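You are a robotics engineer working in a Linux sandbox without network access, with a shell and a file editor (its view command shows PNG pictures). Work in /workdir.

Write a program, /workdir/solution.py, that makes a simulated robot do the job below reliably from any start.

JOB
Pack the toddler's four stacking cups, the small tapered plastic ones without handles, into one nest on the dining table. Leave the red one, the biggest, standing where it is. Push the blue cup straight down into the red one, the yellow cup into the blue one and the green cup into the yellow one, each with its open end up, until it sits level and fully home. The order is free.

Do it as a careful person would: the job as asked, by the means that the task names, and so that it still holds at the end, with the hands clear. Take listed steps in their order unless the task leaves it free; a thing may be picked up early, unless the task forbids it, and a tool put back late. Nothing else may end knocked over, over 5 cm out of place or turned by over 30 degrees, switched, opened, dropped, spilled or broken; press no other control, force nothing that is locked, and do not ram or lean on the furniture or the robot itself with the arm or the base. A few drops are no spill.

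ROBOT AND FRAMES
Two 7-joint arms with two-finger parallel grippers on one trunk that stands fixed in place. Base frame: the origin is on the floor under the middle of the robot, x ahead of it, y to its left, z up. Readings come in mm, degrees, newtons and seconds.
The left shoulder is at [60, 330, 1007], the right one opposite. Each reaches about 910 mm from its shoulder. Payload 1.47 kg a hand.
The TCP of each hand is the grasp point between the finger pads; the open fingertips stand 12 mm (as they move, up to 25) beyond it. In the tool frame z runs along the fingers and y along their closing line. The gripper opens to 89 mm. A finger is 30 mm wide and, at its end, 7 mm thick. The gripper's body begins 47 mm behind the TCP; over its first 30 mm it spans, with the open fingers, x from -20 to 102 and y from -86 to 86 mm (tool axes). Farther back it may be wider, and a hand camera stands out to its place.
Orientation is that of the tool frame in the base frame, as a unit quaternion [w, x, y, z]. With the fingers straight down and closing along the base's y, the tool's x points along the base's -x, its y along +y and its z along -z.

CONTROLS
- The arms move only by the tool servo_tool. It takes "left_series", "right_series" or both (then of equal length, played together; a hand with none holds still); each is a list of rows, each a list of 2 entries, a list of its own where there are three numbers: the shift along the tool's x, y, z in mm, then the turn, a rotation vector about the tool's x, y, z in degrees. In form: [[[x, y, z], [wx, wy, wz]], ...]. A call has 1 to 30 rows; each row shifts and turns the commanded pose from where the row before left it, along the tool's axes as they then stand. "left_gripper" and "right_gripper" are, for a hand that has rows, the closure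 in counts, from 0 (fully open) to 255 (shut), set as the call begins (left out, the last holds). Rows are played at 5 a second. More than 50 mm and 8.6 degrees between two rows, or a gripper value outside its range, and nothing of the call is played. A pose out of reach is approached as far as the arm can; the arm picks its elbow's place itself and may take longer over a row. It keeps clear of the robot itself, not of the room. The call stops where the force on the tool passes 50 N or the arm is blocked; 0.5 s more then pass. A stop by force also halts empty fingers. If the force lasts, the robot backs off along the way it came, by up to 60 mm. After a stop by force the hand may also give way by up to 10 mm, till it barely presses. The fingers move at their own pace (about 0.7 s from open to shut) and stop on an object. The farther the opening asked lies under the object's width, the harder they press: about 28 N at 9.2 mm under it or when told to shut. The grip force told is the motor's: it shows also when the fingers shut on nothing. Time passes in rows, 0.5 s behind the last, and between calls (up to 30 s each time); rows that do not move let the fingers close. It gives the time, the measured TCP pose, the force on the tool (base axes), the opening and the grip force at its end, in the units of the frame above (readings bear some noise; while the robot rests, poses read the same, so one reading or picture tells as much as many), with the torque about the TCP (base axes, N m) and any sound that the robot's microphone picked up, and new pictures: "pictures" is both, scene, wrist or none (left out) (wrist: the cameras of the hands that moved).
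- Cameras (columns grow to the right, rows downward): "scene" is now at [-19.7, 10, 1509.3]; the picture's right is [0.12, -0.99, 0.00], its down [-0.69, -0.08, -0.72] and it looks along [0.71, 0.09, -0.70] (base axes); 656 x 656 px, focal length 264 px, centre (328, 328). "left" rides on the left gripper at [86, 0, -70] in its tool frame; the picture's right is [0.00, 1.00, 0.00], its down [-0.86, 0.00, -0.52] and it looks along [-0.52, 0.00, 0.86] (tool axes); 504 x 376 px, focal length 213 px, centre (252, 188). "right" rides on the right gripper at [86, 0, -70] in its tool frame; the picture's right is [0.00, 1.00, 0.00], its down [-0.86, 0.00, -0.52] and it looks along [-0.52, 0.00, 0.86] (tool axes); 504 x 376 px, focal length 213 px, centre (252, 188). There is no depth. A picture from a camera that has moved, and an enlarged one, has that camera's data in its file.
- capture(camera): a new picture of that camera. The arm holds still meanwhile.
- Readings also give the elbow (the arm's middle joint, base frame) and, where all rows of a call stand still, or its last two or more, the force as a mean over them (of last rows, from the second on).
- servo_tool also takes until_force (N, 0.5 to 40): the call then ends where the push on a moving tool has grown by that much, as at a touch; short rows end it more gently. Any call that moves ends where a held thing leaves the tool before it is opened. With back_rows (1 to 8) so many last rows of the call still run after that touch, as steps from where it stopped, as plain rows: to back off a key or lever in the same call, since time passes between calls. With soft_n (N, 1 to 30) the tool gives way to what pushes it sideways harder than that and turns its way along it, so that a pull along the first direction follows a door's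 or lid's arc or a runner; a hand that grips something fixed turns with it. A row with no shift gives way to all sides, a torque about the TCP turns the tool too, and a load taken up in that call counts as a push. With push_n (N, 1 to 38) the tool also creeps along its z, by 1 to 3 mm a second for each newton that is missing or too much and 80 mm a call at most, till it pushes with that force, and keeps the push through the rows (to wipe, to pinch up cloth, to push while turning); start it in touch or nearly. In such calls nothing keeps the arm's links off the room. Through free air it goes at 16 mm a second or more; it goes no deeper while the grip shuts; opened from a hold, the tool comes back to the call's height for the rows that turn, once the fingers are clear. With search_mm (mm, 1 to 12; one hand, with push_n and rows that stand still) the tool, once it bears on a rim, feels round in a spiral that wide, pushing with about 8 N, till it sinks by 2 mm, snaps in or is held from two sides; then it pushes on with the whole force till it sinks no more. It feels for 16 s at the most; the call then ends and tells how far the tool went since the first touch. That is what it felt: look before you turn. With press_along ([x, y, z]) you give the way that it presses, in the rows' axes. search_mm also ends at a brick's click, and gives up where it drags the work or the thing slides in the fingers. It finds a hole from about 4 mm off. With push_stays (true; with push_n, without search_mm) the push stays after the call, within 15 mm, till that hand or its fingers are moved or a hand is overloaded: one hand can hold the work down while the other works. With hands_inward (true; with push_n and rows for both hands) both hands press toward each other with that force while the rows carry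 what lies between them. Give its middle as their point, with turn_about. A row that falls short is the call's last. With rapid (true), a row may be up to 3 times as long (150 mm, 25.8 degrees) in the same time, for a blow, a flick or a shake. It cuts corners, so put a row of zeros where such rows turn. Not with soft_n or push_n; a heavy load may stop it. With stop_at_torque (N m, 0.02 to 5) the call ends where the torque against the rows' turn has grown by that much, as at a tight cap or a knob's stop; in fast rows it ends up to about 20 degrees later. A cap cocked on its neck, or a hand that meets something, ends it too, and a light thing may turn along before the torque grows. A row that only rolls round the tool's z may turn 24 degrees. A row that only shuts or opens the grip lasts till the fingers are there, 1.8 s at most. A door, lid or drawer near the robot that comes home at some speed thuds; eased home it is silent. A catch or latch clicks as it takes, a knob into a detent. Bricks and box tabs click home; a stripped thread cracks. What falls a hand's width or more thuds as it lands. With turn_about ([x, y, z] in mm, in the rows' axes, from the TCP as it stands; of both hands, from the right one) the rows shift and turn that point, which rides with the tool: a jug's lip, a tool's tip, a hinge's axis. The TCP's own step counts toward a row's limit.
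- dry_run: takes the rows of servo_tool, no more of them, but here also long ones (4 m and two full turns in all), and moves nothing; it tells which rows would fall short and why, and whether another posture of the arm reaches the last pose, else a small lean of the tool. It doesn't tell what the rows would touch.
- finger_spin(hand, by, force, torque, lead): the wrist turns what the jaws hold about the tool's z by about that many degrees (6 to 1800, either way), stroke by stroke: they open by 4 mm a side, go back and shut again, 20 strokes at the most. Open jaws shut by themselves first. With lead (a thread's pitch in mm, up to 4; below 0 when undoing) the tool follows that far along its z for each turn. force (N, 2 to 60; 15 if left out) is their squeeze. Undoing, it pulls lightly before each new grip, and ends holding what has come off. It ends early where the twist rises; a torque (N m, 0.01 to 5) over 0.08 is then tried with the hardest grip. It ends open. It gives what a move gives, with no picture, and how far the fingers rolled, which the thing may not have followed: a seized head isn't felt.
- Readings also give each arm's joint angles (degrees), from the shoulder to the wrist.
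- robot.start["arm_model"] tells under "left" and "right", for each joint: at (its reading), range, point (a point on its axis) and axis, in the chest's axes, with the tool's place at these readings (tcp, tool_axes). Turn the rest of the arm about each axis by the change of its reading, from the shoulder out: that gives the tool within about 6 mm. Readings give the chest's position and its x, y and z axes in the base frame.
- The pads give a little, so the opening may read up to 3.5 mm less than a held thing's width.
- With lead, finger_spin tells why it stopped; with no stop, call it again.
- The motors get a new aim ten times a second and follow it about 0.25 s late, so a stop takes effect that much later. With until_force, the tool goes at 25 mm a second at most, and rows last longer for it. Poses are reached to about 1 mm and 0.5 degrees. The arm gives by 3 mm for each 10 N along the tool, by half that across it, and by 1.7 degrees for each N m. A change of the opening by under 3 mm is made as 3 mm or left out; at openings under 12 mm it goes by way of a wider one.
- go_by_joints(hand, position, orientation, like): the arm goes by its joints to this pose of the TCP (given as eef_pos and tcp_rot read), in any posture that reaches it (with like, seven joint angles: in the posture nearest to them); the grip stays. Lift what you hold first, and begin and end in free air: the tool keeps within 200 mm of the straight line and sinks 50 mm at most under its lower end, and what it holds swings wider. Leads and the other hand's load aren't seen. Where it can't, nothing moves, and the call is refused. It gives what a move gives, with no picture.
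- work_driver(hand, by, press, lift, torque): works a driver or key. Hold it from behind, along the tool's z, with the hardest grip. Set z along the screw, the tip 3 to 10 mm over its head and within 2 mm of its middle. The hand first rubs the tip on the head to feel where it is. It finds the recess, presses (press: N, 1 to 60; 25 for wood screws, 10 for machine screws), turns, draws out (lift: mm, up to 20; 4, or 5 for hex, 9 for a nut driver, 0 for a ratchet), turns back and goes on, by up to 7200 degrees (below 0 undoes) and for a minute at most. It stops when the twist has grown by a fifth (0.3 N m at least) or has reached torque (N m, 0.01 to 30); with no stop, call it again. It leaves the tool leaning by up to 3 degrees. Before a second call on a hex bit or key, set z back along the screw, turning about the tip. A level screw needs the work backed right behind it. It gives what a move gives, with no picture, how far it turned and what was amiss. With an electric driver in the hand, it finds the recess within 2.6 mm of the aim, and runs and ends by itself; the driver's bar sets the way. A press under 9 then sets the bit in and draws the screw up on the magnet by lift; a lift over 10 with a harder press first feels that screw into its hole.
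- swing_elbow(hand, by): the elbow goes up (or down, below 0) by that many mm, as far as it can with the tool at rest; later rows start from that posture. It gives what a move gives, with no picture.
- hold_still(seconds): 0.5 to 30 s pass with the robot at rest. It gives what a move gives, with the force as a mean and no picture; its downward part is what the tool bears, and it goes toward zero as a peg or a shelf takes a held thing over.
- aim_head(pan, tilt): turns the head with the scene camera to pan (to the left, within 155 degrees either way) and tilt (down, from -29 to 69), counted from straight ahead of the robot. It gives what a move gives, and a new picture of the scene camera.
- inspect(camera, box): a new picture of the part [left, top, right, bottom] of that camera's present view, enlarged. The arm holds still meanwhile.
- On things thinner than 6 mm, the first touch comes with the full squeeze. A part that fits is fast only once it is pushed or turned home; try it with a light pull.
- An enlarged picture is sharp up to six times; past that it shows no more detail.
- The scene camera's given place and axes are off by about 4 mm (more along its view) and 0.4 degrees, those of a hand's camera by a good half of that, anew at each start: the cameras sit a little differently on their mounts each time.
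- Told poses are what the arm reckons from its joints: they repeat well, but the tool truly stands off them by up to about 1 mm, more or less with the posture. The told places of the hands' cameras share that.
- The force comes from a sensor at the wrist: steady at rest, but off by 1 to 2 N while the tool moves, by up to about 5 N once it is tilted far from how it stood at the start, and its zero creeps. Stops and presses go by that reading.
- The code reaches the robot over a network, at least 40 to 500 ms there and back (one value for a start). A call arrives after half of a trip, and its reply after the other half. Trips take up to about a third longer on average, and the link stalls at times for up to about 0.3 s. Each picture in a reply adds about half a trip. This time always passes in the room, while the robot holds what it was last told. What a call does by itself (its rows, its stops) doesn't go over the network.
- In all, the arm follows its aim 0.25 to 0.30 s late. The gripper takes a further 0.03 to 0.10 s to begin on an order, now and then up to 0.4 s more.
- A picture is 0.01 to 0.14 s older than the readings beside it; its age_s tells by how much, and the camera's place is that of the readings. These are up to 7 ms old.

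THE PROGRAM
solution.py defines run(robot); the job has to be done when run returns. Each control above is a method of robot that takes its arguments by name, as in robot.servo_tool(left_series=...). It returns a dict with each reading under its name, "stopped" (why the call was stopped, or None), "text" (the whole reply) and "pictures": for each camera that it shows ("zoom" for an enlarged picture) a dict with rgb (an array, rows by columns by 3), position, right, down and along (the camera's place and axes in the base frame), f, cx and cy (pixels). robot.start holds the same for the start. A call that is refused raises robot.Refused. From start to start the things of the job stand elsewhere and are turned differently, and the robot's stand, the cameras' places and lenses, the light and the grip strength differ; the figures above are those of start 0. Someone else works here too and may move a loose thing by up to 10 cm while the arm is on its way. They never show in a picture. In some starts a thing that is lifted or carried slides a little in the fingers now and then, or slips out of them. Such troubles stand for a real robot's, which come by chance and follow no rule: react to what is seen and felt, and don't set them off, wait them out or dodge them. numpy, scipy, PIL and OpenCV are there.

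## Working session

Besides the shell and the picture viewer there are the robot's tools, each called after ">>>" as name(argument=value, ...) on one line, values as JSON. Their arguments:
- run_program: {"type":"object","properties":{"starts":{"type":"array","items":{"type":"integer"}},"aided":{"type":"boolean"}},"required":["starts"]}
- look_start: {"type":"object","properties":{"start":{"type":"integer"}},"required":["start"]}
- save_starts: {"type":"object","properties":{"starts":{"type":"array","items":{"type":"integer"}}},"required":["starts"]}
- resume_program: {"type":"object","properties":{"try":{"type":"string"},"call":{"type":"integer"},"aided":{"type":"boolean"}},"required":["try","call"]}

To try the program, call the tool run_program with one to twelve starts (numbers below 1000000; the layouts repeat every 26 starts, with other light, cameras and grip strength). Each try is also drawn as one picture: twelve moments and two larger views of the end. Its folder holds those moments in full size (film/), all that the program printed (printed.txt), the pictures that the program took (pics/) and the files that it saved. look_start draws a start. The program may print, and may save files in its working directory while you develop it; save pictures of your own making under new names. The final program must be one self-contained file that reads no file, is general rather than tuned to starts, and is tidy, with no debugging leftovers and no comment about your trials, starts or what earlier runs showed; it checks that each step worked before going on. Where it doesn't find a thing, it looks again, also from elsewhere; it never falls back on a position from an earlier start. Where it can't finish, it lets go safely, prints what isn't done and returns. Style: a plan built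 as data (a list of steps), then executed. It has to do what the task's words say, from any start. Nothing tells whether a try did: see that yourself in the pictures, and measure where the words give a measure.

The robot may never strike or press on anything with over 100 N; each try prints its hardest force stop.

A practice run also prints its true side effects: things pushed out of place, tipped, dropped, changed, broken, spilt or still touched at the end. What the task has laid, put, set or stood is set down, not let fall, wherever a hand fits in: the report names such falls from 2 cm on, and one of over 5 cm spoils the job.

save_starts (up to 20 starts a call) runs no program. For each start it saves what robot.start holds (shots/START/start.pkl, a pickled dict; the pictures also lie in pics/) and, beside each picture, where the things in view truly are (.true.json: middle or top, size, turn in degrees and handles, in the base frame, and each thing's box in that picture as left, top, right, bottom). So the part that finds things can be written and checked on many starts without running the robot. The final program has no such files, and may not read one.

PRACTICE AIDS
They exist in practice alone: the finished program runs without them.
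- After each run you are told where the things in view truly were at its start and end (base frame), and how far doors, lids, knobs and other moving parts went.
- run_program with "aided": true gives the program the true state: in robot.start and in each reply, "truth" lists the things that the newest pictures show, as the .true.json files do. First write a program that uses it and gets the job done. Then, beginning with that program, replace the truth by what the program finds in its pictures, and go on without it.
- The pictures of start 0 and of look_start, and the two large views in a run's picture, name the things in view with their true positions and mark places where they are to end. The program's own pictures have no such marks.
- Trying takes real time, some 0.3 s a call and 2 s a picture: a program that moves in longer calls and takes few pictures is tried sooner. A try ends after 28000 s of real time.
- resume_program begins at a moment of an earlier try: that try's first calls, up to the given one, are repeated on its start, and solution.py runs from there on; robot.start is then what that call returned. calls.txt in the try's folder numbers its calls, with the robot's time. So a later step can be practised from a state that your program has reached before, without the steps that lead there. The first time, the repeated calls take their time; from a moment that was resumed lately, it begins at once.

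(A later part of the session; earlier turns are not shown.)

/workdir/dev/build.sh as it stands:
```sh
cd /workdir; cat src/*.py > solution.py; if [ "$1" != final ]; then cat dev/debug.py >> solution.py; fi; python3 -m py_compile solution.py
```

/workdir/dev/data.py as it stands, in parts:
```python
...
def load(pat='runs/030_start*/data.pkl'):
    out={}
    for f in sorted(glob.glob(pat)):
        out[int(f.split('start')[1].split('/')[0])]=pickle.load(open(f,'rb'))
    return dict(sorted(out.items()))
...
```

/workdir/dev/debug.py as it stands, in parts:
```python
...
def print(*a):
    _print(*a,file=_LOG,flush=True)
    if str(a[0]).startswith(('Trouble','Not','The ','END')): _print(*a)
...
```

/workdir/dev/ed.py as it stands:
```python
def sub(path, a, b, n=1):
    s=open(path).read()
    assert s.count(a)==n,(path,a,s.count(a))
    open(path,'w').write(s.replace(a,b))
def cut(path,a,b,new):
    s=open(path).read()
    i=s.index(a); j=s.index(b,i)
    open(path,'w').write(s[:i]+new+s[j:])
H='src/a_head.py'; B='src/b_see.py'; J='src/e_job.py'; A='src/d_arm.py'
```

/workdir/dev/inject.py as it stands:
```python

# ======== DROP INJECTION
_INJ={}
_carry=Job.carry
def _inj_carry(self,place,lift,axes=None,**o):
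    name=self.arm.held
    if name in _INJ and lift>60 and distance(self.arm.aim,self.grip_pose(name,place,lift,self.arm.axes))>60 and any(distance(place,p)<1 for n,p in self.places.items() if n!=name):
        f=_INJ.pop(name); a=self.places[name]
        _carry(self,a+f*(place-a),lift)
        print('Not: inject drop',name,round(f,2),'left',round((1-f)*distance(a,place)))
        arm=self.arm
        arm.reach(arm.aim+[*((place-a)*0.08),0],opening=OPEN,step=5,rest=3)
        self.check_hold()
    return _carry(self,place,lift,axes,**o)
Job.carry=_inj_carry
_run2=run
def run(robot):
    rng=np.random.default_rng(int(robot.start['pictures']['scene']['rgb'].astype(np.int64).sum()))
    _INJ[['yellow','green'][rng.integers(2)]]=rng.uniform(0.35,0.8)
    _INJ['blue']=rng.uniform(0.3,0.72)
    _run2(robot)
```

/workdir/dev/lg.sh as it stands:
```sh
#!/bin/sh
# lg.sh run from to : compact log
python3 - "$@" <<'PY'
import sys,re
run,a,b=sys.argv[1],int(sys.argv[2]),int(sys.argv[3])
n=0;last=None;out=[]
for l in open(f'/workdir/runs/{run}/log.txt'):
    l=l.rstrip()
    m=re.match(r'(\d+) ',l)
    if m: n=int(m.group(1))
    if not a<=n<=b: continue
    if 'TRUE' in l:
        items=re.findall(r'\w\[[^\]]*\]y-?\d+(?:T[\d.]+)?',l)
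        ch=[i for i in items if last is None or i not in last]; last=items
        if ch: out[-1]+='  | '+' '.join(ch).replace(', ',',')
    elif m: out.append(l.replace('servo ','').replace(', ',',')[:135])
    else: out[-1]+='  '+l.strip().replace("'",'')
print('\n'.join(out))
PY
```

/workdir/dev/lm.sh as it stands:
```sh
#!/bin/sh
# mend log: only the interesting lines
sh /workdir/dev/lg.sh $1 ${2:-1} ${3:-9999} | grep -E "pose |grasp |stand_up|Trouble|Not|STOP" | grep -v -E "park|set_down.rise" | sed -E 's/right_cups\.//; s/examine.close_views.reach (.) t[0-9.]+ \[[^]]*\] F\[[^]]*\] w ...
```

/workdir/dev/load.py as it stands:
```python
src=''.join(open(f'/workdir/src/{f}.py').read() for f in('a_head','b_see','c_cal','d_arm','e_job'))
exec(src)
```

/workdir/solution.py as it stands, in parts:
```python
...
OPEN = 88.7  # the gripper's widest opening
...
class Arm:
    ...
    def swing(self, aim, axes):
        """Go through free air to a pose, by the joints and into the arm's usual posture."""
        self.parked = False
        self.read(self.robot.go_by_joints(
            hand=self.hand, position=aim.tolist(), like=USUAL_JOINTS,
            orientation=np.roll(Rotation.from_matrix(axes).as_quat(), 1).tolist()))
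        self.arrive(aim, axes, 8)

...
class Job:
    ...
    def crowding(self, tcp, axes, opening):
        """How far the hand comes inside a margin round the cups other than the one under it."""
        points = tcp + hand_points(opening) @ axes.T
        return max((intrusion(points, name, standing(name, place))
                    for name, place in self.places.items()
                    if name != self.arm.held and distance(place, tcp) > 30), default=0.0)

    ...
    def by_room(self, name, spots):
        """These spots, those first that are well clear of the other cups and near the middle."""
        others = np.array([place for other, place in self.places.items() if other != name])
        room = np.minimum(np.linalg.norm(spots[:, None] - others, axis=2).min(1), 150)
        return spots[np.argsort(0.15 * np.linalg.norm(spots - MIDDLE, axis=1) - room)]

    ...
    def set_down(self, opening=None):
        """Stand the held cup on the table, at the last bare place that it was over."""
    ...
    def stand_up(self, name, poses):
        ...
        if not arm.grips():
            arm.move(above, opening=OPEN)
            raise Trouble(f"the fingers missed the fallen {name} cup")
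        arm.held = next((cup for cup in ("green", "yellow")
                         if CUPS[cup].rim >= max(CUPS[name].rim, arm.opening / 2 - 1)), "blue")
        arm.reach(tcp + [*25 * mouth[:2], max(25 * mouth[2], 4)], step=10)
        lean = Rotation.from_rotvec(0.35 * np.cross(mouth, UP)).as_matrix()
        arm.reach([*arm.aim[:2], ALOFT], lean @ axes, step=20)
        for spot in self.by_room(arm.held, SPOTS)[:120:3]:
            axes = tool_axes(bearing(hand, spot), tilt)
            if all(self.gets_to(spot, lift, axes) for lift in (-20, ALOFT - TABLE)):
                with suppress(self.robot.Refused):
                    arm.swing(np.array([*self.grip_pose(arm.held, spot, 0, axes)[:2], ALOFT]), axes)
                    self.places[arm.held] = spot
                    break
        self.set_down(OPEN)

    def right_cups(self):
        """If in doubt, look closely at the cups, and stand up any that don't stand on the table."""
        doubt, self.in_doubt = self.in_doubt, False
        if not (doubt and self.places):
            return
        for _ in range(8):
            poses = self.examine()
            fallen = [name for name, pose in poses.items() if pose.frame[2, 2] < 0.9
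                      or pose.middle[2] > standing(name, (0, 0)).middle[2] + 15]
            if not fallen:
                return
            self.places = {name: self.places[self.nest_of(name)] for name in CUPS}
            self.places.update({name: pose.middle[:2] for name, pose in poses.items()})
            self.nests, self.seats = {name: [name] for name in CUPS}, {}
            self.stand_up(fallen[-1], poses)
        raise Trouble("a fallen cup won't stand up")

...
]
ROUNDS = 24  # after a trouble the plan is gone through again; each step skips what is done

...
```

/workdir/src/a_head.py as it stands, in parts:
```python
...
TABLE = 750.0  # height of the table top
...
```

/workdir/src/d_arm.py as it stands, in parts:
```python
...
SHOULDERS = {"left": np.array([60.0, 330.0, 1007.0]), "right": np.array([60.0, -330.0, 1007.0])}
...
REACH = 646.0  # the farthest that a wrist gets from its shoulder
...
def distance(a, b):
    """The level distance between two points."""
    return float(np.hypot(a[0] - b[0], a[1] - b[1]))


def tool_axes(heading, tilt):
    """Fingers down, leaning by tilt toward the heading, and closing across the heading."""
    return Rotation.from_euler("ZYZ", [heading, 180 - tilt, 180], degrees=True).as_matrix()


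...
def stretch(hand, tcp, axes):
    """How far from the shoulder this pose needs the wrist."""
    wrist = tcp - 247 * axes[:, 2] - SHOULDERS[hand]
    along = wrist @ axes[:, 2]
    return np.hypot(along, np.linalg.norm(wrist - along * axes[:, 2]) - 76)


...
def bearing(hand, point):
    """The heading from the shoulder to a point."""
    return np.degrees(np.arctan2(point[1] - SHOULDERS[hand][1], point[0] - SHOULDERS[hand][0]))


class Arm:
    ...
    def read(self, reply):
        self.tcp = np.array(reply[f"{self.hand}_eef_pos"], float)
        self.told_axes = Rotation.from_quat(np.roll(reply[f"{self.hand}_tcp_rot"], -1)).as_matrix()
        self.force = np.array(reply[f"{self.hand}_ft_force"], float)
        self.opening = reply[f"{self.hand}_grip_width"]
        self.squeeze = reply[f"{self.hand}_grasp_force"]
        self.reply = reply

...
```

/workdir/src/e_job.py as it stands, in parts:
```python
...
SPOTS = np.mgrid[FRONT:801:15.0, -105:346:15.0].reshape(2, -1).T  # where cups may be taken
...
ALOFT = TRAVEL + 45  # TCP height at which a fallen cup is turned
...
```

```bash
cd /workdir && sh dev/lm.sh 075_start143 | cut -c1-250 | head -40; echo; sh dev/lm.sh 075_start144 | cut -c1-250 | head -64
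```

```text
15 put_into._inj_carry.carry.reach l t29.8 [612.2,11.3,872.5] F[-0.1,0.0,-0.3] w71.0 g27.9  | y[611,12,841]y63T2  Not: inject drop yellow 0.44 left 55
16 put_into._inj_carry.reach l t31.4 [606.2,5.9,872.6] F[0.0,0.4,0.1] w88.9 g0.0  | r[754,144,778]y-70 y[702,94,772]y-161T180  Trouble: the yellow cup isnt well in the fingers.
27 put_into.pick.approach.reach l t46.8 [689.5,94.7,879.7] F[0.1,0.4,-0.3] w88.9 g0.1  see [red] [753.5 144.9] 1.0  see [green] [618.7 212.2] 0.92  see [yellow] [702.6  91.3] 0.21  Trouble: the yellow cup isnt where it was.
34 view r  pose blue [571. -30. 774.] 3.0 0.93 30 1.0
39 view l  pose yellow [700.  94. 774.] 177.0 0.85 43 0.99
42 view l  pose green [616. 211. 769.] 3.0 0.99 13 1.0  grasp yellow [695.82, 91.13, 785.18] [[0.44, 0.61, 0.66], [0.32, -0.79, 0.51], [0.84, -0.01, -0.54]] -10 99
45 go_by stand_up.swing r t82.1 [696.7,90.5,925.2] F[-0.1,0.3,-0.2] w88.9 g0.1 J[24.4,40.2,9.8,98.0,-4.9,-14.2,-3.1]
46 stand_up.set_fingers r t83.5 [696.4,90.7,925.4] F[0.2,0.3,-0.2] w88.9 g0.1
47 stand_up r t89.7 [695.3,90.9,785.8] F[-0.1,0.1,-0.2] w88.9 g0.1
48 stand_up.set_fingers r t91.5 [695.3,91.1,785.8] F[0.0,0.2,0.2] w63.7 g26.9  | r[754,145,778]y-70 y[701,95,772]y-161T180
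49 stand_up.reach r t92.4 [694.4,90.1,788.7] F[0.1,0.3,-0.3] w63.7 g27.5  | y[700,94,775]y-161T180
50 stand_up.reach r t94.4 [694.1,90.1,924.9] F[0.2,0.0,-0.4] w63.7 g27.9  | r[755,146,778]y-71 y[699,94,911]y-161T179
51 stand_up.set_down.lower r t99.7 [694.7,90.7,809.3] F[0.1,0.0,-0.1] w63.7 g28.1  | y[700,95,795]y-161T179
52 stand_up.set_down.lower r t103.3 [694.8,90.7,786.1] F[-0.2,0.3,0.1] w63.7 g27.6 TOUCH  | y[700,95,772]y-161T180
53 stand_up.set_down.let_go r t105.1 [694.8,90.8,787.1] F[0.2,0.2,-0.1] w88.9 g0.1
61 view r  pose blue [570. -29. 775.] 2.0 0.99 17 1.0
66 view l  pose yellow [698.  95. 774.] 183.0 0.88 38 0.99
69 view l  pose green [616. 212. 769.] 3.0 0.99 14 1.0  grasp yellow [696.66, 93.64, 780.84] [[-0.54, -0.82, 0.18], [-0.79, 0.57, 0.23], [-0.29, -0.02, -0.96]] 60 99
70 go_by stand_up.swing l t139.7 [694.1,95.5,920.4] F[0.2,0.4,-0.3] w88.9 g0.1 J[-6.9,58.1,65.1,64.2,-67.3,87.7,-75.5]
71 stand_up.set_fingers l t141.2 [694.2,95.5,920.7] F[0.2,0.3,-0.2] w88.9 g0.2
72 stand_up l t147.4 [696.6,94.5,780.6] F[0.1,0.0,-0.2] w88.9 g0.0
73 stand_up.set_fingers l t149.2 [696.6,94.2,780.8] F[0.3,0.5,0.2] w67.9 g28.2  | y[699,95,772]y-161T180
74 stand_up.reach l t150.0 [696.4,92.4,784.3] F[-0.1,0.1,-0.3] w67.9 g27.7  | y[699,94,776]y-161T180
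75 stand_up.reach l t152.2 [696.5,92.8,924.9] F[-0.1,0.4,-0.9] w67.9 g28.0  | y[699,94,916]y-161T179
76 go_by stand_up.swing l t155.9 [722.5,-12.8,925.0] F[0.1,0.2,-0.4] w66.1 g28.1 J[27.0,38.2,0.6,103.9,0.7,-22.2,-1.1]  | y[731,-17,920]y-97T103
77 stand_up.set_down.lower l t161.2 [721.9,-12.9,808.4] F[0.5,0.2,-0.3] w66.1 g28.2  | y[731,-17,803]y-97T103
78 stand_up.set_down.lower l t163.9 [721.9,-13.1,794.1] F[0.3,0.0,0.6] w66.1 g27.9 TOUCH  | y[731,-17,789]y-97T103
79 stand_up.set_down.let_go l t165.8 [721.9,-13.1,794.1] F[0.3,-0.1,0.4] w88.9 g0.1  | y[727,-19,782]y-129T83
87 view r  pose blue [570. -29. 775.] 3.0 0.95 24 1.0
90 view r  pose yellow [724. -21. 783.] 83.0 0.97 29 0.98
95 view l  pose green [616. 212. 770.] 3.0 0.99 10 1.0  grasp yellow [738.76, -30.62, 790.56] [[0.9, -0.42, 0.09], [-0.42, -0.85, 0.3], [-0.05, -0.31, -0.95]] 60 4
98 go_by stand_up.swing r t202.9 [721.0,-67.1,917.3] F[-0.2,0.0,-0.2] w88.9 g0.1 J[8.2,45.4,15.3,64.7,5.0,60.7,41.5]
99 stand_up.set_fingers r t204.3 [720.6,-67.8,917.5] F[0.3,-0.2,-0.2] w88.9 g0.1
100 stand_up r t210.3 [738.5,-30.3,789.9] F[0.3,-0.3,0.0] w88.9 g0.1
101 stand_up.set_fingers r t212.0 [738.7,-30.4,790.2] F[0.3,-0.1,0.2] w68.9 g27.5  | y[725,-20,783]y-131T83
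102 stand_up.reach r t213.2 [760.5,-42.5,793.7] F[0.5,0.2,-0.4] w68.9 g28.0  | y[747,-32,786]y-131T83
103 stand_up.reach r t215.5 [760.3,-42.3,924.7] F[0.0,0.0,-0.2] w47.2 g0.2 STOP stopped in row 7 (right hand): the held thin  | y[886,-11,780]y16T174  Trouble: the right arm didnt arrive: stopped in row 7 (right hand): the held thing left the tool; t
113 put_into.pick.approach.reach r t231.6 [879.9,-14.4,879.8] F[0.0,0.2,0.1] w88.9 g0.1  see [yellow] None 0.0  Trouble: the yellow cup isnt where it was.
120 view r  pose blue [570. -29. 775.] 2.0 0.96 20 1.0
123 view r  pose yellow [889. -18. 774.] 179.0 0.9 28 1.0

71 put_into._inj_carry.carry.reach l t147.5 [631.0,4.8,866.9] F[1.3,0.4,-0.7] w58.4 g22.3  | g[628,5,839]y-49  Not: inject drop green 0.77 left 21
72 put_into._inj_carry.reach l t149.2 [633.2,-2.4,867.3] F[1.4,0.6,-0.2] w88.8 g0.0  | g[628,7,819]y-52  Trouble: the green cup isnt well in the fingers.
98 put_into._inj_carry.carry.reach l t196.8 [698.1,23.9,886.7] F[1.2,0.6,-1.2] w82.0 g23.8  | b[695,25,850]y159 y[695,25,853]y149 g[695,25,855]y-21  Not: inject drop blue 0.33 left 74
99 put_into._inj_carry.reach l t198.5 [704.4,29.0,886.7] F[1.1,0.8,-0.7] w88.8 g0.1  | b[677,7,786]y142T87 y[654,-21,784]y147T88 g[653,-22,784]y-33T88  Trouble: the blue cup isnt well in the fingers.
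111 survey.<genexpr>.views r t220.7 [661.0,-70.7,980.8] F[-0.3,0.3,-0.1] w88.8 g0.0  see [blue] [672.9   1.5] 0.25  see [blue, yellow] [672.9   1.5] 0.25  see [blue, yellow, green] [672.9   1.5] 0.25  see [blue] [672.9   1.5] 0.23  see [blue, yellow]
117 view l  pose blue [676.   8. 787.] 83.0 0.84 47 1.0  pose yellow [653. -20. 783.] 88.0 0.5 128 0.99
122 view r  pose green [653. -21. 779.] 86.0 0.48 100 1.0  grasp yellow [640.26, -38.17, 787.3] [[0.24, 0.82, 0.52], [0.47, -0.57, 0.67], [0.85, 0.08, -0.52]] -10 22
123 go_by stand_up.swing r t247.6 [630.8,-31.5,926.1] F[-0.3,0.4,-0.2] w88.8 g0.0 J[-34.2,42.1,58.1,123.8,-27.5,-14.3,-27.4]
124 stand_up.set_fingers r t249.0 [630.8,-31.4,926.2] F[-0.6,0.2,0.0] w88.8 g0.0
125 stand_up r t255.3 [639.4,-38.6,787.5] F[-0.4,-0.1,-0.1] w88.8 g0.1
126 stand_up.set_fingers r t257.2 [639.4,-38.7,787.7] F[-0.4,-0.1,0.3] w68.0 g24.0  | b[677,9,786]y140T87 y[654,-19,784]y145T88 g[653,-20,784]y-34T88
127 stand_up.reach r t258.4 [625.7,-59.5,791.2] F[-0.5,0.3,-0.6] w68.0 g23.6  | y[640,-40,788]y145T88 g[638,-41,788]y-34T88
128 stand_up.reach r t260.5 [625.9,-59.8,925.2] F[-0.3,-0.2,-0.6] w68.0 g23.8  | y[639,-42,914]y157T68 g[638,-43,914]y-17T68
129 stand_up.set_down r t262.1 [652.3,-20.0,879.8] F[-0.4,-0.2,-0.5] w68.0 g24.0  | y[665,-3,868]y157T68 g[664,-4,869]y-17T68
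130 stand_up.set_down.lower r t263.8 [652.5,-20.3,865.2] F[-0.1,0.2,-0.6] w67.2 g24.0 TOUCH  | y[667,-2,857]y149T77 g[665,-4,857]y-27T77
131 stand_up.set_down.let_go r t265.6 [652.5,-20.2,866.3] F[-0.3,-0.3,-0.2] w88.8 g0.0  | b[677,8,786]y140T87 y[666,1,857]y152T73 g[665,-1,857]y-23T73
139 view l  pose blue [676.   9. 787.] 82.0 0.52 91 0.99
144 view r  grasp blue [660.96, -7.87, 791.14] [[0.29, 0.75, 0.6], [0.37, -0.67, 0.65], [0.88, 0.04, -0.47]] -10 -10
145 go_by stand_up.swing r t296.2 [656.9,-4.2,931.8] F[-0.2,-0.2,0.2] w88.8 g0.1 J[-22.3,42.4,52.1,119.1,-12.6,-21.6,-30.9]
146 stand_up.set_fingers r t297.6 [657.5,-4.7,931.3] F[-0.1,0.0,-0.6] w88.8 g0.2
147 stand_up r t303.9 [661.2,-8.0,791.2] F[-0.2,0.0,-0.4] w88.8 g0.0
148 stand_up.set_fingers r t305.8 [661.2,-8.0,791.3] F[-0.1,-0.2,0.6] w76.0 g23.7  | b[677,9,787]y140T87 y[666,3,857]y153T73 g[665,1,857]y-22T73
149 stand_up.reach r t307.0 [644.2,-26.0,795.2] F[-0.1,0.5,-0.9] w76.0 g23.6  | b[660,-9,791]y140T87 y[650,-15,861]y153T73 g[649,-17,861]y-22T73
150 stand_up.reach r t309.1 [644.4,-26.3,925.9] F[-0.3,0.2,-0.5] w76.0 g23.5  | b[658,-11,913]y148T67 r[752,75,778]y121 y[635,-83,787]y-129T45 g[752,73,773]y-152T180
151 stand_up.set_down r t310.5 [677.0,9.9,879.4] F[-0.4,0.4,-0.8] w76.0 g24.1  | b[691,25,867]y148T67 y[649,-47,772]y-118
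152 stand_up.set_down.lower r t313.5 [677.3,9.7,820.6] F[-0.5,-0.1,-0.3] w76.0 g24.0  | b[691,25,808]y148T67
153 stand_up.set_down.lower r t316.6 [677.2,10.0,804.5] F[-0.3,0.1,0.5] w76.0 g23.8 TOUCH  | b[691,25,792]y148T67
154 stand_up.set_down.let_go r t318.2 [677.2,10.0,804.5] F[0.0,0.0,-0.1] w88.8 g0.0  | b[674,9,786]y139T87
162 view l  pose blue [673.  10. 787.] 85.0 0.86 40 1.0
167 view r  pose yellow [647. -48. 772.] 1.0 0.94 24 1.0
172 view l  pose green [753.  72. 777.] 195.0 0.6 98 0.97  grasp blue [667.68, 4.75, 790.46] [[-0.64, -0.74, 0.2], [-0.73, 0.67, 0.17], [-0.26, -0.04, -0.97]] 60 6
173 go_by stand_up.swing l t359.4 [664.1,8.0,930.2] F[1.2,0.9,-0.2] w88.8 g0.1 J[0.0,65.7,78.4,59.3,-78.4,95.0,-75.1]
174 stand_up.set_fingers l t360.9 [664.2,8.1,930.4] F[1.3,1.0,-0.3] w88.8 g0.0
175 stand_up l t367.2 [667.6,4.2,789.7] F[1.4,0.9,0.0] w88.8 g0.0
176 stand_up.set_fingers l t369.0 [667.7,4.3,790.2] F[1.2,1.0,0.2] w75.6 g23.7  | b[674,10,787]y139T87
177 stand_up.reach l t370.3 [650.7,-14.3,794.5] F[1.1,1.1,-0.7] w75.6 g23.9  | b[657,-8,791]y139T87 y[635,-65,772]y-115
178 stand_up.reach l t372.5 [650.8,-14.5,924.6] F[0.4,-0.6,-0.5] w75.6 g24.2  | b[656,-10,918]y147T67 y[630,-69,772]y-110
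179 go_by stand_up.swing l t377.1 [589.6,135.0,925.7] F[2.8,1.5,-0.3] w75.6 g23.8 J[16.5,14.2,4.2,145.8,1.1,-40.0,-1.4]  | b[592,134,917]y-90T11
180 stand_up.set_down.lower l t381.9 [589.7,134.8,820.2] F[3.0,1.3,-0.2] w75.6 g24.2  | b[592,134,811]y-90T11
181 stand_up.set_down.lower l t386.1 [590.3,134.6,789.8] F[3.0,1.1,0.1] w75.6 g24.4 TOUCH  | b[593,133,781]y-90T11
182 stand_up.set_down.let_go l t387.7 [590.3,134.6,789.8] F[2.9,1.2,-0.1] w88.8 g0.1  | b[590,131,775]y-85
190 view l  pose blue [589. 131. 775.] 1.0 0.98 19 1.0
195 view r  pose yellow [628. -70. 773.] 2.0 0.97 20 1.0
200 view l  pose green [753.  72. 778.] 197.0 0.58 99 0.96
211 survey.<genexpr>.views r t450.1 [660.0,-69.4,979.9] F[-0.1,0.5,-0.4] w88.8 g0.1  see [red] [750.8  75.7] 1.0  see [red, blue] [750.8  75.7] 1.0  see [red, blue, yellow] [750.8  75.7] 1.0  see [red, blue, yellow, green] [750.8  75.7] 1.0  see [red
217 view l  pose blue [589. 131. 775.] 1.0 0.98 19 1.0
222 view r  pose yellow [628. -70. 773.] 2.0 0.97 21 1.0
227 view l  pose green [751.  74. 778.] 196.0 0.54 106 0.98
238 survey.<genexpr>.views r t510.5 [660.5,-69.1,979.9] F[0.4,0.4,-0.2] w88.8 g0.3  see [red] [750.3  75.6] 1.0  see [red, blue] [750.3  75.6] 1.0  see [red, blue, yellow] [750.3  75.6] 1.0  see [red, blue, yellow, green] [750.3  75.6] 1.0  see [red]
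244 view l  pose blue [589. 131. 775.] 1.0 0.98 21 0.99
249 view r  pose yellow [628. -70. 773.] 1.0 0.99 17 1.0
254 view l  pose green [751.  75. 777.] 162.0 0.6 94 0.96
265 survey.<genexpr>.views r t569.1 [660.5,-69.5,979.9] F[-0.1,-0.1,-0.5] w88.8 g0.0  see [red] [750.4  75.3] 1.0  see [red, blue] [750.4  75.3] 1.0  see [red, blue, yellow] [750.4  75.3] 1.0  see [red, blue, yellow, green] [750.4  75.3] 1.0  see [re
271 view l  pose blue [589. 131. 775.] 1.0 0.97 18 1.0
276 view r  pose yellow [628. -70. 772.] 2.0 0.98 20 1.0
281 view l  pose green [753.  73. 778.] 196.0 0.61 99 0.96
292 survey.<genexpr>.views r t626.9 [660.0,-69.2,979.4] F[0.5,0.5,-0.2] w88.8 g0.1  see [red] [750.2  75.6] 1.0  see [red, blue] [750.2  75.6] 1.0  see [red, blue, yellow] [750.2  75.6] 1.0  see [red, blue, yellow, green] [750.2  75.6] 1.0  see [red]
298 view l  pose blue [589. 132. 775.] 1.0 0.99 16 1.0
303 view r  pose yellow [628. -70. 772.] 1.0 0.96 22 1.0
308 view l  pose green [753.  72. 778.] 164.0 0.59 98 0.98
319 survey.<genexpr>.views r t687.3 [660.4,-69.2,979.9] F[0.6,0.7,-0.1] w88.8 g0.1  see [red] [750.8  76. ] 1.0  see [red, blue] [750.8  76. ] 1.0  see [red, blue, yellow] [750.8  76. ] 1.0  see [red, blue, yellow, green] [750.8  76. ] 1.0  see [red]
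325 view l  pose blue [589. 131. 775.] 1.0 0.99 19 1.0
330 view r  pose yellow [628. -70. 773.] 2.0 0.98 21 1.0
335 view l  pose green [753.  72. 778.] 163.0 0.6 100 0.98
```

```bash
cd /workdir && cat > /tmp/t5.py <<'EOF'
exec(open('dev/load.py').read())
for hand in SHOULDERS:
  for tilt in (-10,0,5,10,60):
    ok=np.array([all(stretch(hand,np.array([*s,z]),tool_axes(bearing(hand,s),tilt))<REACH-8 for z in (TABLE+30,ALOFT)) for s in SPOTS])
    print(hand,tilt,ok.sum(),len(SPOTS),max(distance(s,SHOULDERS[hand]) for s in SPOTS[ok]).__round__() if ok.any() else None, SPOTS[ok].max(0) if ok.any() else None)
EOF
python3 /tmp/t5.py; for s in 145 147 149 150; do sh dev/lm.sh 075_start$s | grep -E "grasp|swing|Trouble|let_go" | sed -E 's/F\[[^]]*\] //' | cut -c1-230; echo; done
```

```text
left -10 154 465 646 [695. 345.]
left 0 250 465 691 [740. 345.]
left 5 302 465 714 [770. 345.]
left 10 353 465 737 [785. 345.]
left 60 465 465 858 [800. 345.]
right -10 35 465 645 [665.  30.]
right 0 82 465 691 [710. 105.]
right 5 110 465 715 [725. 150.]
right 10 148 465 738 [755. 180.]
right 60 366 465 866 [800. 345.]
45 put_into._inj_carry.reach l t86.1 [581.3,-87.9,867.4] w88.8 g0.0  | b[572,-103,775]y91 y[572,-103,778]y-144 g[572,-103,783]y31T2  Trouble: the green cup isnt well in the fingers.
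79 put_into._inj_carry.reach l t150.8 [803.6,5.6,889.3] w88.8 g0.0  | b[796,8,830]y111 r[829,13,778]y17 y[796,8,833]y-124 g[796,8,835]y46  Trouble: the blue cup isnt well in the fingers.
87 press_down.gauge.feel.lower l t169.7 [748.9,-12.5,835.2] w0.0 g20.1 TOUCH  | b[706,-29,787]y174T87 y[705,-33,787]y-10T87 g[705,-35,787]y169T87  Trouble: the fingers met something too soon.
95 view r  pose blue [705. -31. 788.] 87.0 0.96 24 0.99  pose green [704. -37. 781.] 85.0 0.49 99 1.0  grasp blue [701.77, -53.39, 790.26] [[0.11, 0.99, 0.09], [0.53, -0.13, 0.84], [0.84, -0.04, -0.54]] -10 5
96 go_by stand_up.swing r t187.4 [708.4,-54.7,930.0] w88.8 g0.1 J[-37.1,80.8,83.8,83.2,-32.1,45.4,-58.1]
102 go_by stand_up.swing r t202.8 [594.7,2.6,925.3] w76.9 g24.7 J[31.6,45.6,0.6,56.0,-0.4,88.4,0.3]  | b[599,6,902]y145T19 y[598,5,905]y-87T19 g[598,5,906]y83T19
105 stand_up.set_down.let_go r t211.2 [594.2,2.6,809.3] w88.8 g0.1  | b[592,2,775]y147 y[592,2,778]y-88 g[592,2,779]y82

8 put_into.pick.reach_down.reach l t17.1 [661.3,242.0,820.8] w86.1 g0.1  | y[708,218,772]y134  Trouble: the yellow cup has shifted.
24 put_into._inj_carry.reach l t43.6 [635.7,125.6,871.0] w88.7 g0.1  | y[637,134,821]y125  Trouble: the yellow cup isnt well in the fingers.
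98 put_into._inj_carry.reach l t182.7 [825.0,156.7,889.6] w88.3 g0.0  | b[750,175,786]y80T87 r[855,167,778]y52 y[733,179,785]y73T92 g[702,194,780]y-123T95  Trouble: the blue cup isnt well in the fingers.
110 survey.<genexpr>.views r t205.2 [658.6,-67.9,981.7] w88.7 g0.0  see [blue] [762.4 169.7] 0.15  see [blue, yellow] None 0.0  see [blue, yellow, green] None 0.0  see [blue] None 0.0  see [blue, yellow] [743.9 184.5] 0.12  see [b
119 view l  pose green [700. 192. 782.] 93.0 0.67 78 1.0  grasp green [680.12, 201.0, 797.96] [[0.32, -0.43, 0.84], [-0.63, -0.76, -0.15], [0.71, -0.48, -0.52]] -10 43
120 go_by stand_up.swing l t227.9 [651.4,150.2,906.4] w88.3 g0.1 J[46.4,26.0,-28.2,133.8,5.1,-34.4,-22.7]
126 go_by stand_up.swing l t243.7 [610.2,11.9,924.5] w58.0 g27.7 J[30.6,48.6,-1.2,50.9,0.8,90.8,-0.3]  | g[604,16,889]y-71T31
128 stand_up.set_down.let_go l t251.1 [610.3,12.0,817.3] w88.7 g0.1  | g[607,8,769]y-76
139 view l  pose green [604.   8. 770.] 3.0 0.98 17 1.0  grasp blue [728.89, 183.35, 789.57] [[0.49, -0.38, 0.79], [-0.16, -0.93, -0.34], [0.86, 0.04, -0.51]] -10 -1
140 go_by stand_up.swing l t277.1 [730.7,187.9,929.0] w88.7 g0.0 J[-24.2,34.5,37.6,118.4,-5.2,-23.0,-17.8]
146 go_by stand_up.swing l t293.2 [594.8,148.5,924.8] w75.2 g27.5 J[19.1,28.5,-0.4,83.9,-0.1,77.5,-0.1]  | b[598,149,902]y138T16 y[595,150,909]y93T20
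149 stand_up.set_down.let_go l t302.6 [594.5,148.2,806.2] w88.7 g0.0  | b[591,150,775]y139 y[590,150,782]y94T3
220 convey._inj_carry.carry.reach l t450.3 [743.5,168.8,829.4] w66.9 g0.0 STOP stopped in row 9 (left hand): the held   | b[727,171,775]y155 y[727,171,778]y120 g[727,171,780]y-50  Trouble: the left arm didnt arrive: stopped in row

43 put_into._inj_carry.reach l t87.8 [665.2,15.6,867.4] w88.8 g0.2  | b[680,-36,775]y173 y[680,-36,778]y3 g[650,27,769]y-136  Trouble: the green cup isnt well in the fingers.
115 put_into._inj_carry.reach l t238.1 [881.0,61.1,888.6] w88.8 g0.0  | b[798,-16,786]y135T87 r[904,75,778]y150 y[795,-18,787]y-39T87 g[790,-21,786]y-57T88  Trouble: the blue cup isnt well in the fingers.
123 bring_near.pick.approach.reach l t254.7 [817.8,-11.2,880.1] w88.8 g0.0  see [red] [903.4  77.4] 0.98  see [blue, yellow, green] None 0.0  Trouble: the blue cup isnt where it was.
130 view r  pose blue [798. -16. 786.] 88.0 0.96 31 1.0  pose green [791. -22. 781.] 87.0 0.44 102 0.99  grasp blue [780.03, -29.75, 788.69] [[0.4, 0.6, 0.69], [0.35, -0.8, 0.49], [0.85, 0.05, -0.53]] -10 -1
131 go_by stand_up.swing r t272.9 [775.4,-23.0,928.1] w88.8 g0.0 J[-3.0,48.7,25.1,86.7,-53.1,-9.0,22.1]
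137 go_by stand_up.swing r t288.7 [593.8,2.6,925.6] w76.5 g28.2 J[31.3,45.5,1.2,56.1,-0.8,88.4,0.4]  | b[600,6,903]y-174T18 y[599,5,907]y16T18 g[598,5,908]y-127T18
140 stand_up.set_down.let_go r t297.7 [593.6,2.7,806.3] w88.8 g0.1  | b[599,0,775]y-170 y[599,0,778]y20 g[599,0,779]y-125

14 put_into._inj_carry.reach l t28.8 [692.9,11.7,871.3] w88.4 g0.1  | b[691,-32,775]y84 y[731,43,772]y57  Trouble: the yellow cup isnt well in the fingers.
84 put_into._inj_carry.reach l t167.0 [815.7,23.2,890.4] w88.4 g0.1  | b[778,2,786]y117T87 r[877,44,778]y109 y[773,0,787]y113T86 g[772,-1,787]y117T86  Trouble: the blue cup isnt well in the fingers.
102 view l  pose blue [778.   3. 787.] 90.0 0.76 65 0.94  pose yellow [774.  -0. 782.] 82.0 0.46 103 1.0  pose green [770.  -1. 785.] 94.0 0.46 109 1.0  grasp blue [757.76, -8.05, 788.27] [[0.43, 0.48, 0.77], [0.26, -0.88, 0.41], 
105 go_by stand_up.swing r t215.4 [755.9,-5.8,928.2] w88.4 g0.0 J[16.6,41.7,11.2,97.7,3.8,-18.8,-13.2]
111 go_by stand_up.swing r t232.1 [593.9,-27.4,924.6] w76.0 g23.1 J[29.5,40.8,0.1,64.2,-0.2,85.1,0.2]  | b[599,-25,903]y97T17 y[598,-25,906]y62T17 g[598,-25,907]y97T17
114 stand_up.set_down.let_go r t240.9 [594.0,-27.7,805.5] w88.4 g0.1  | b[597,-29,775]y98 y[597,-29,778]y63 g[597,-29,779]y98
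169 put_into._inj_carry.carry.reach l t348.9 [848.5,37.0,892.7] w67.6 g0.0 STOP stopped in row 5 (left hand): the held t  | b[765,40,786]y71T87 r[879,43,778]y109 y[735,46,784]y84T92 g[687,62,778]y83T86  Trouble: the left arm didnt
181 survey.<genexpr>.views r t377.2 [659.5,-70.1,979.7] w88.4 g0.1  see [blue] [759.1  40.1] 0.33  see [blue, yellow] None 0.0  see [blue, yellow, green] None 0.0  see [blue] None 0.0  see [blue, yellow] None 0.0  see [blue, yello
190 view l  pose green [685.  61. 778.] 85.0 0.9 37 1.0  grasp green [663.9, 63.29, 784.43] [[0.57, -0.13, 0.81], [-0.11, -0.99, -0.08], [0.82, -0.05, -0.58]] -10 -2
191 go_by stand_up.swing l t401.9 [663.2,56.6,925.0] w88.4 g0.0 J[61.1,32.8,-25.8,110.3,71.7,-18.3,-42.5]
197 go_by stand_up.swing l t417.7 [610.1,27.1,925.4] w57.2 g23.0 J[29.8,45.0,-1.9,57.0,1.3,87.9,-0.9]  | g[614,26,902]y41T22
200 stand_up.set_down.let_go l t426.5 [610.7,27.4,798.5] w88.8 g0.2  | g[615,25,769]y42
211 view l  pose green [613.  25. 768.] 0.0 0.95 17 0.99  grasp yellow [711.49, 50.6, 787.14] [[0.47, -0.18, 0.86], [-0.08, -0.98, -0.17], [0.88, 0.01, -0.47]] -10 48
212 go_by stand_up.swing l t453.8 [711.7,52.8,927.8] w88.8 g0.0 J[58.6,39.6,-37.9,113.3,6.9,-23.8,22.4]
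215 stand_up l t463.9 [711.6,51.7,926.2] w88.8 g0.2  | g[616,24,769]y42  Trouble: the fingers cant get at the fallen yellow cup.
235 view l  pose green [614.  24. 768.] 0.0 0.94 17 0.98  grasp yellow [711.35, 50.57, 787.03] [[0.47, -0.18, 0.86], [-0.08, -0.98, -0.16], [0.88, 0.01, -0.48]] -10 47
236 go_by stand_up.swing l t514.9 [712.2,52.0,927.4] w88.8 g0.0 J[58.7,39.7,-38.2,113.1,6.4,-23.5,22.9]
239 stand_up l t524.1 [711.3,52.3,927.3] w88.8 g0.1  Trouble: the fingers cant get at the fallen yellow cup.
259 view l  pose green [615.  24. 768.] 0.0 0.96 16 0.99  grasp yellow [711.75, 51.18, 787.4] [[0.46, -0.19, 0.87], [-0.08, -0.98, -0.17], [0.88, 0.01, -0.47]] -10 51
260 go_by stand_up.swing l t573.7 [712.4,53.1,927.7] w88.8 g0.1 J[59.2,40.3,-39.7,113.5,3.4,-24.9,26.6]
266 go_by stand_up.swing l t590.3 [655.6,179.0,924.4] w66.0 g22.9 J[14.1,40.8,0.2,64.3,0.0,84.9,0.0]  | y[658,177,904]y9T18
269 stand_up.set_down.let_go l t600.1 [654.5,179.1,801.1] w88.8 g0.1  | y[661,176,772]y3
283 view l  pose green [616.  22. 768.] 0.0 0.96 17 0.99  grasp blue [741.95, 46.26, 789.91] [[0.53, -0.31, 0.79], [-0.21, -0.95, -0.23], [0.82, -0.04, -0.57]] -10 -3
284 go_by stand_up.swing l t632.7 [740.4,41.8,929.6] w88.8 g0.0 J[39.1,36.4,-15.2,103.5,16.1,-13.4,-5.2]
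290 go_by stand_up.swing l t647.9 [625.4,330.1,925.5] w76.4 g23.0 J[0.6,28.6,-0.7,83.6,0.2,77.7,-0.1]  | b[632,331,901]y71T22
293 stand_up.set_down.let_go l t656.2 [625.7,330.1,810.5] w88.8 g0.0  | b[634,336,775]y70
```

```bash
cd /workdir && cat > /tmp/e4.py <<'EOF'
exec(open('dev/ed.py').read())
cut(J,'''        for spot in self.by_room(arm.held, SPOTS)[:120:3]:''','''    def right_cups(''','''        self.places[arm.held] = arm.aim[:2]
        self.turn_up(tilt)
        self.set_down(OPEN)

    def turn_up(self, tilt):
        """Swing the held cup to over a free spot, where the hand is to lean by about this tilt."""
        arm = self.arm
        others = [place for name, place in self.places.items() if name != arm.held]
        for lean, spot in product((tilt, max(tilt, 5)), self.by_room(arm.held, SPOTS)[::2]):
            axes = tool_axes(bearing(arm.hand, spot), lean)
            low, high = np.array([[*spot, TABLE + 30], [*spot, ALOFT]])
            if (max(stretch(arm.hand, tcp, axes) for tcp in (low, high)) < REACH - 10
                    and min(distance(spot, place) for place in others) > 105
                    and not self.crowding(low, axes, OPEN)):
                with suppress(self.robot.Refused):
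                    arm.swing(high, axes)
                    self.places[arm.held] = spot
                    return

''')
sub(J,'ROUNDS = 24','ROUNDS = 20')
EOF
python3 /tmp/e4.py && sh dev/build.sh && cat dev/inject.py >> solution.py && python3 -m py_compile solution.py
```

```text
(no output)
```

>>> run_program(starts=[143,144,156,157,158,159], aided=true)

```text
start 143: the program ran to its end; ended at 666 s after 384 calls; force stops 0; side effects: none; picture: runs/076_start143/film.png
truly, at the start (base frame, mm): stacking cup middle [572.0, -28.0, 775.0], turned -133.0 degrees; stacking cup middle [752.0, 143.0, 778.0], turned -72.0 degrees; stacking cup middle [848.0, 253.0, 772.0], turned 88.0 degrees; stacking cup middle [619.0, 212.0, 769.0], turned 137.0 degrees
truly, at the end (base frame, mm): stacking cup middle [752.0, 143.0, 783.0], turned -171.0 degrees; stacking cup middle [752.0, 143.0, 778.0], turned -71.0 degrees; stacking cup middle [752.0, 143.0, 786.0], turned 109.0 degrees; stacking cup middle [752.0, 143.0, 788.0], turned 119.0 degrees
truly, parts that move: lunch box lid turns from 0 (shut) to 130 (open) degrees: -0 at the start, -0 to -0 on the way, -0 at the end
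Not: inject drop yellow 0.41 left 59
Trouble: the yellow cup isn't well in the fingers.
Trouble: the yellow cup isn't where it was.
Trouble: the left arm didn't arrive: stopped in row 12 (left hand): the held thing left the tool; the commanded pose is now the measured one.
Not: inject drop blue 0.37 left 69
Trouble: the blue cup isn't well in the fingers.
Trouble: the blue cup isn't where it was.
Trouble: the left arm didn't arrive: stopped in row 5 (left hand): the held thing left the tool; the commanded pose is now the measured one.
The four cups are nested and pressed home.
END

start 144: the program ran to its end; ended at 1194 s after 688 calls; force stops 0; side effects: toycup tipped; picture: runs/076_start144/film.png
truly, at the start (base frame, mm): stacking cup middle [711.0, -71.0, 775.0], turned 146.0 degrees; stacking cup middle [752.0, 73.0, 778.0], turned 119.0 degrees; stacking cup middle [917.0, 143.0, 772.0], turned 152.0 degrees; stacking cup middle [581.0, 133.0, 769.0], turned -38.0 degrees
truly, at the end (base frame, mm): stacking cup middle [598.0, -108.0, 775.0], turned 178.0 degrees; stacking cup middle [758.0, 76.0, 778.0], turned 121.0 degrees; stacking cup middle [-74.0, 364.0, 32.0], turned 36.0 degrees; stacking cup middle [18.0, 670.0, 19.0], turned 74.0 degrees; mug middle [912.0, -204.0, 798.0], turned -50.0 degrees
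truly, parts that move: lunch box lid turns from 0 (shut) to 130 (open) degrees: -0 at the start, -0 to -0 on the way, -0 at the end
Trouble: the blue cup has shifted.
Not: inject drop yellow 0.66 left 34
Trouble: the yellow cup isn't well in the fingers.
Trouble: no upright yellow cup is in sight.
Not: inject drop blue 0.47 left 51
Trouble: the blue cup isn't well in the fingers.
Trouble: no upright blue cup is in sight.
Trouble: no upright yellow cup is in sight.
Trouble: no upright yellow cup is in sight.
Trouble: no upright yellow cup is in sight.
Trouble: no upright yellow cup is in sight.
Trouble: no upright yellow cup is in sight.
Trouble: no upright yellow cup is in sight.
Trouble: no upright yellow cup is in sight.
Trouble: no upright yellow cup is in sight.
Trouble: no upright yellow cup is in sight.
Trouble: no upright yellow cup is in sight.
Trouble: no upright yellow cup is in sight.
Trouble: no upright yellow cup is in sight.
Trouble: no upright yellow cup is in sight.
Trouble: no upright yellow cup is in sight.
Trouble: no upright yellow cup is in sight.
Not done: the blue cup isn't pressed home, the yellow cup isn't pressed home, the green cup isn't pressed home.
END

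start 156: the program ran to its end; ended at 965 s after 436 calls; force stops 0; side effects: none; picture: runs/076_start156/film.png
truly, at the start (base frame, mm): stacking cup middle [603.0, -15.0, 775.0], turned -28.0 degrees; stacking cup middle [784.0, -85.0, 778.0], turned -2.0 degrees; stacking cup middle [886.0, 173.0, 772.0], turned 150.0 degrees; stacking cup middle [734.0, 30.0, 769.0], turned -2.0 degrees
truly, at the end (base frame, mm): stacking cup middle [782.0, -84.0, 783.0], turned 51.0 degrees; stacking cup middle [782.0, -84.0, 778.0], turned -4.0 degrees; stacking cup middle [782.0, -84.0, 786.0], turned 131.0 degrees; stacking cup middle [782.0, -84.0, 787.0], turned 31.0 degrees
truly, parts that move: lunch box lid turns from 0 (shut) to 130 (open) degrees: -0 at the start, -0 to -0 on the way, -0 at the end
Not: inject drop yellow 0.77 left 24
Trouble: the yellow cup isn't well in the fingers.
Not: inject drop blue 0.51 left 54
Trouble: the blue cup isn't well in the fingers.
Trouble: no upright yellow cup is in sight.
Trouble: the blue cup didn't go into the red one.
The four cups are nested and pressed home.
END

start 157: the program ran to its end; ended at 930 s after 435 calls; force stops 0; side effects: none; picture: runs/076_start157/film.png
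truly, at the start (base frame, mm): stacking cup middle [703.0, -46.0, 775.0], turned 7.0 degrees; stacking cup middle [783.0, 71.0, 778.0], turned -10.0 degrees; stacking cup middle [635.0, 255.0, 772.0], turned -102.0 degrees; stacking cup middle [601.0, -36.0, 769.0], turned 112.0 degrees
truly, at the end (base frame, mm): stacking cup middle [781.0, 73.0, 783.0], turned -62.0 degrees; stacking cup middle [781.0, 73.0, 778.0], turned -7.0 degrees; stacking cup middle [781.0, 73.0, 786.0], turned -142.0 degrees; stacking cup middle [781.0, 73.0, 787.0], turned 163.0 degrees
truly, parts that move: lunch box lid turns from 0 (shut) to 130 (open) degrees: -0 at the start, -0 to -0 on the way, -0 at the end
Trouble: the left arm didn't arrive: stopped in row 5 (left hand): the held thing left the tool; the commanded pose is now the measured one.
Not: inject drop green 0.53 left 45
Trouble: the green cup isn't well in the fingers.
Not: inject drop blue 0.55 left 50
Trouble: the blue cup isn't well in the fingers.
Trouble: no upright blue cup is in sight.
Trouble: it found no way there; nothing moved.
Trouble: no upright blue cup is in sight.
Trouble: the right arm didn't arrive: stopped in row 3 (right hand): the held thing left the tool; the commanded pose is now the measured one.
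The four cups are nested and pressed home.
END

start 158: the program ran to its end; ended at 801 s after 410 calls; force stops 0; side effects: none; picture: runs/076_start158/film.png
truly, at the start (base frame, mm): stacking cup middle [652.0, -106.0, 775.0], turned 171.0 degrees; stacking cup middle [820.0, -30.0, 778.0], turned -87.0 degrees; stacking cup middle [874.0, 214.0, 772.0], turned 144.0 degrees; stacking cup middle [620.0, 100.0, 769.0], turned 158.0 degrees
truly, at the end (base frame, mm): stacking cup middle [821.0, -29.0, 783.0], turned -174.0 degrees; stacking cup middle [821.0, -29.0, 778.0], turned -94.0 degrees; stacking cup middle [821.0, -29.0, 786.0], turned 131.0 degrees; stacking cup middle [821.0, -29.0, 787.0], turned 51.0 degrees
truly, parts that move: lunch box lid turns from 0 (shut) to 130 (open) degrees: -0 at the start, -0 to -0 on the way, -0 at the end
Not: inject drop green 0.73 left 25
Trouble: the green cup isn't well in the fingers.
Trouble: no upright green cup is in sight.
Not: inject drop blue 0.63 left 39
Trouble: the blue cup isn't well in the fingers.
Trouble: no upright blue cup is in sight.
The four cups are nested and pressed home.
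END

start 159: the program ran to its end; ended at 789 s after 376 calls; force stops 0; side effects: none; picture: runs/076_start159/film.png
truly, at the start (base frame, mm): stacking cup middle [894.0, 67.0, 775.0], turned 37.0 degrees; stacking cup middle [613.0, 217.0, 778.0], turned -14.0 degrees; stacking cup middle [924.0, 193.0, 772.0], turned -75.0 degrees; stacking cup middle [755.0, 167.0, 769.0], turned 157.0 degrees
truly, at the end (base frame, mm): stacking cup middle [612.0, 216.0, 783.0], turned 157.0 degrees; stacking cup middle [612.0, 216.0, 778.0], turned -13.0 degrees; stacking cup middle [612.0, 216.0, 786.0], turned 12.0 degrees; stacking cup middle [612.0, 216.0, 788.0], turned -158.0 degrees
truly, parts that move: lunch box lid turns from 0 (shut) to 130 (open) degrees: -0 at the start, -0 to -0 on the way, -0 at the end
Trouble: the green cup has shifted.
Not: inject drop green 0.79 left 20
Trouble: the green cup isn't well in the fingers.
Trouble: the blue cup isn't where it was.
Not: inject drop blue 0.38 left 69
Trouble: the blue cup isn't well in the fingers.
Trouble: no upright blue cup is in sight.
Trouble: the left arm didn't arrive: stopped in row 5 (left hand): the held thing left the tool; the commanded pose is now the measured one.
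Trouble: the blue cup isn't where it was.
The four cups are nested and pressed home.
END
```

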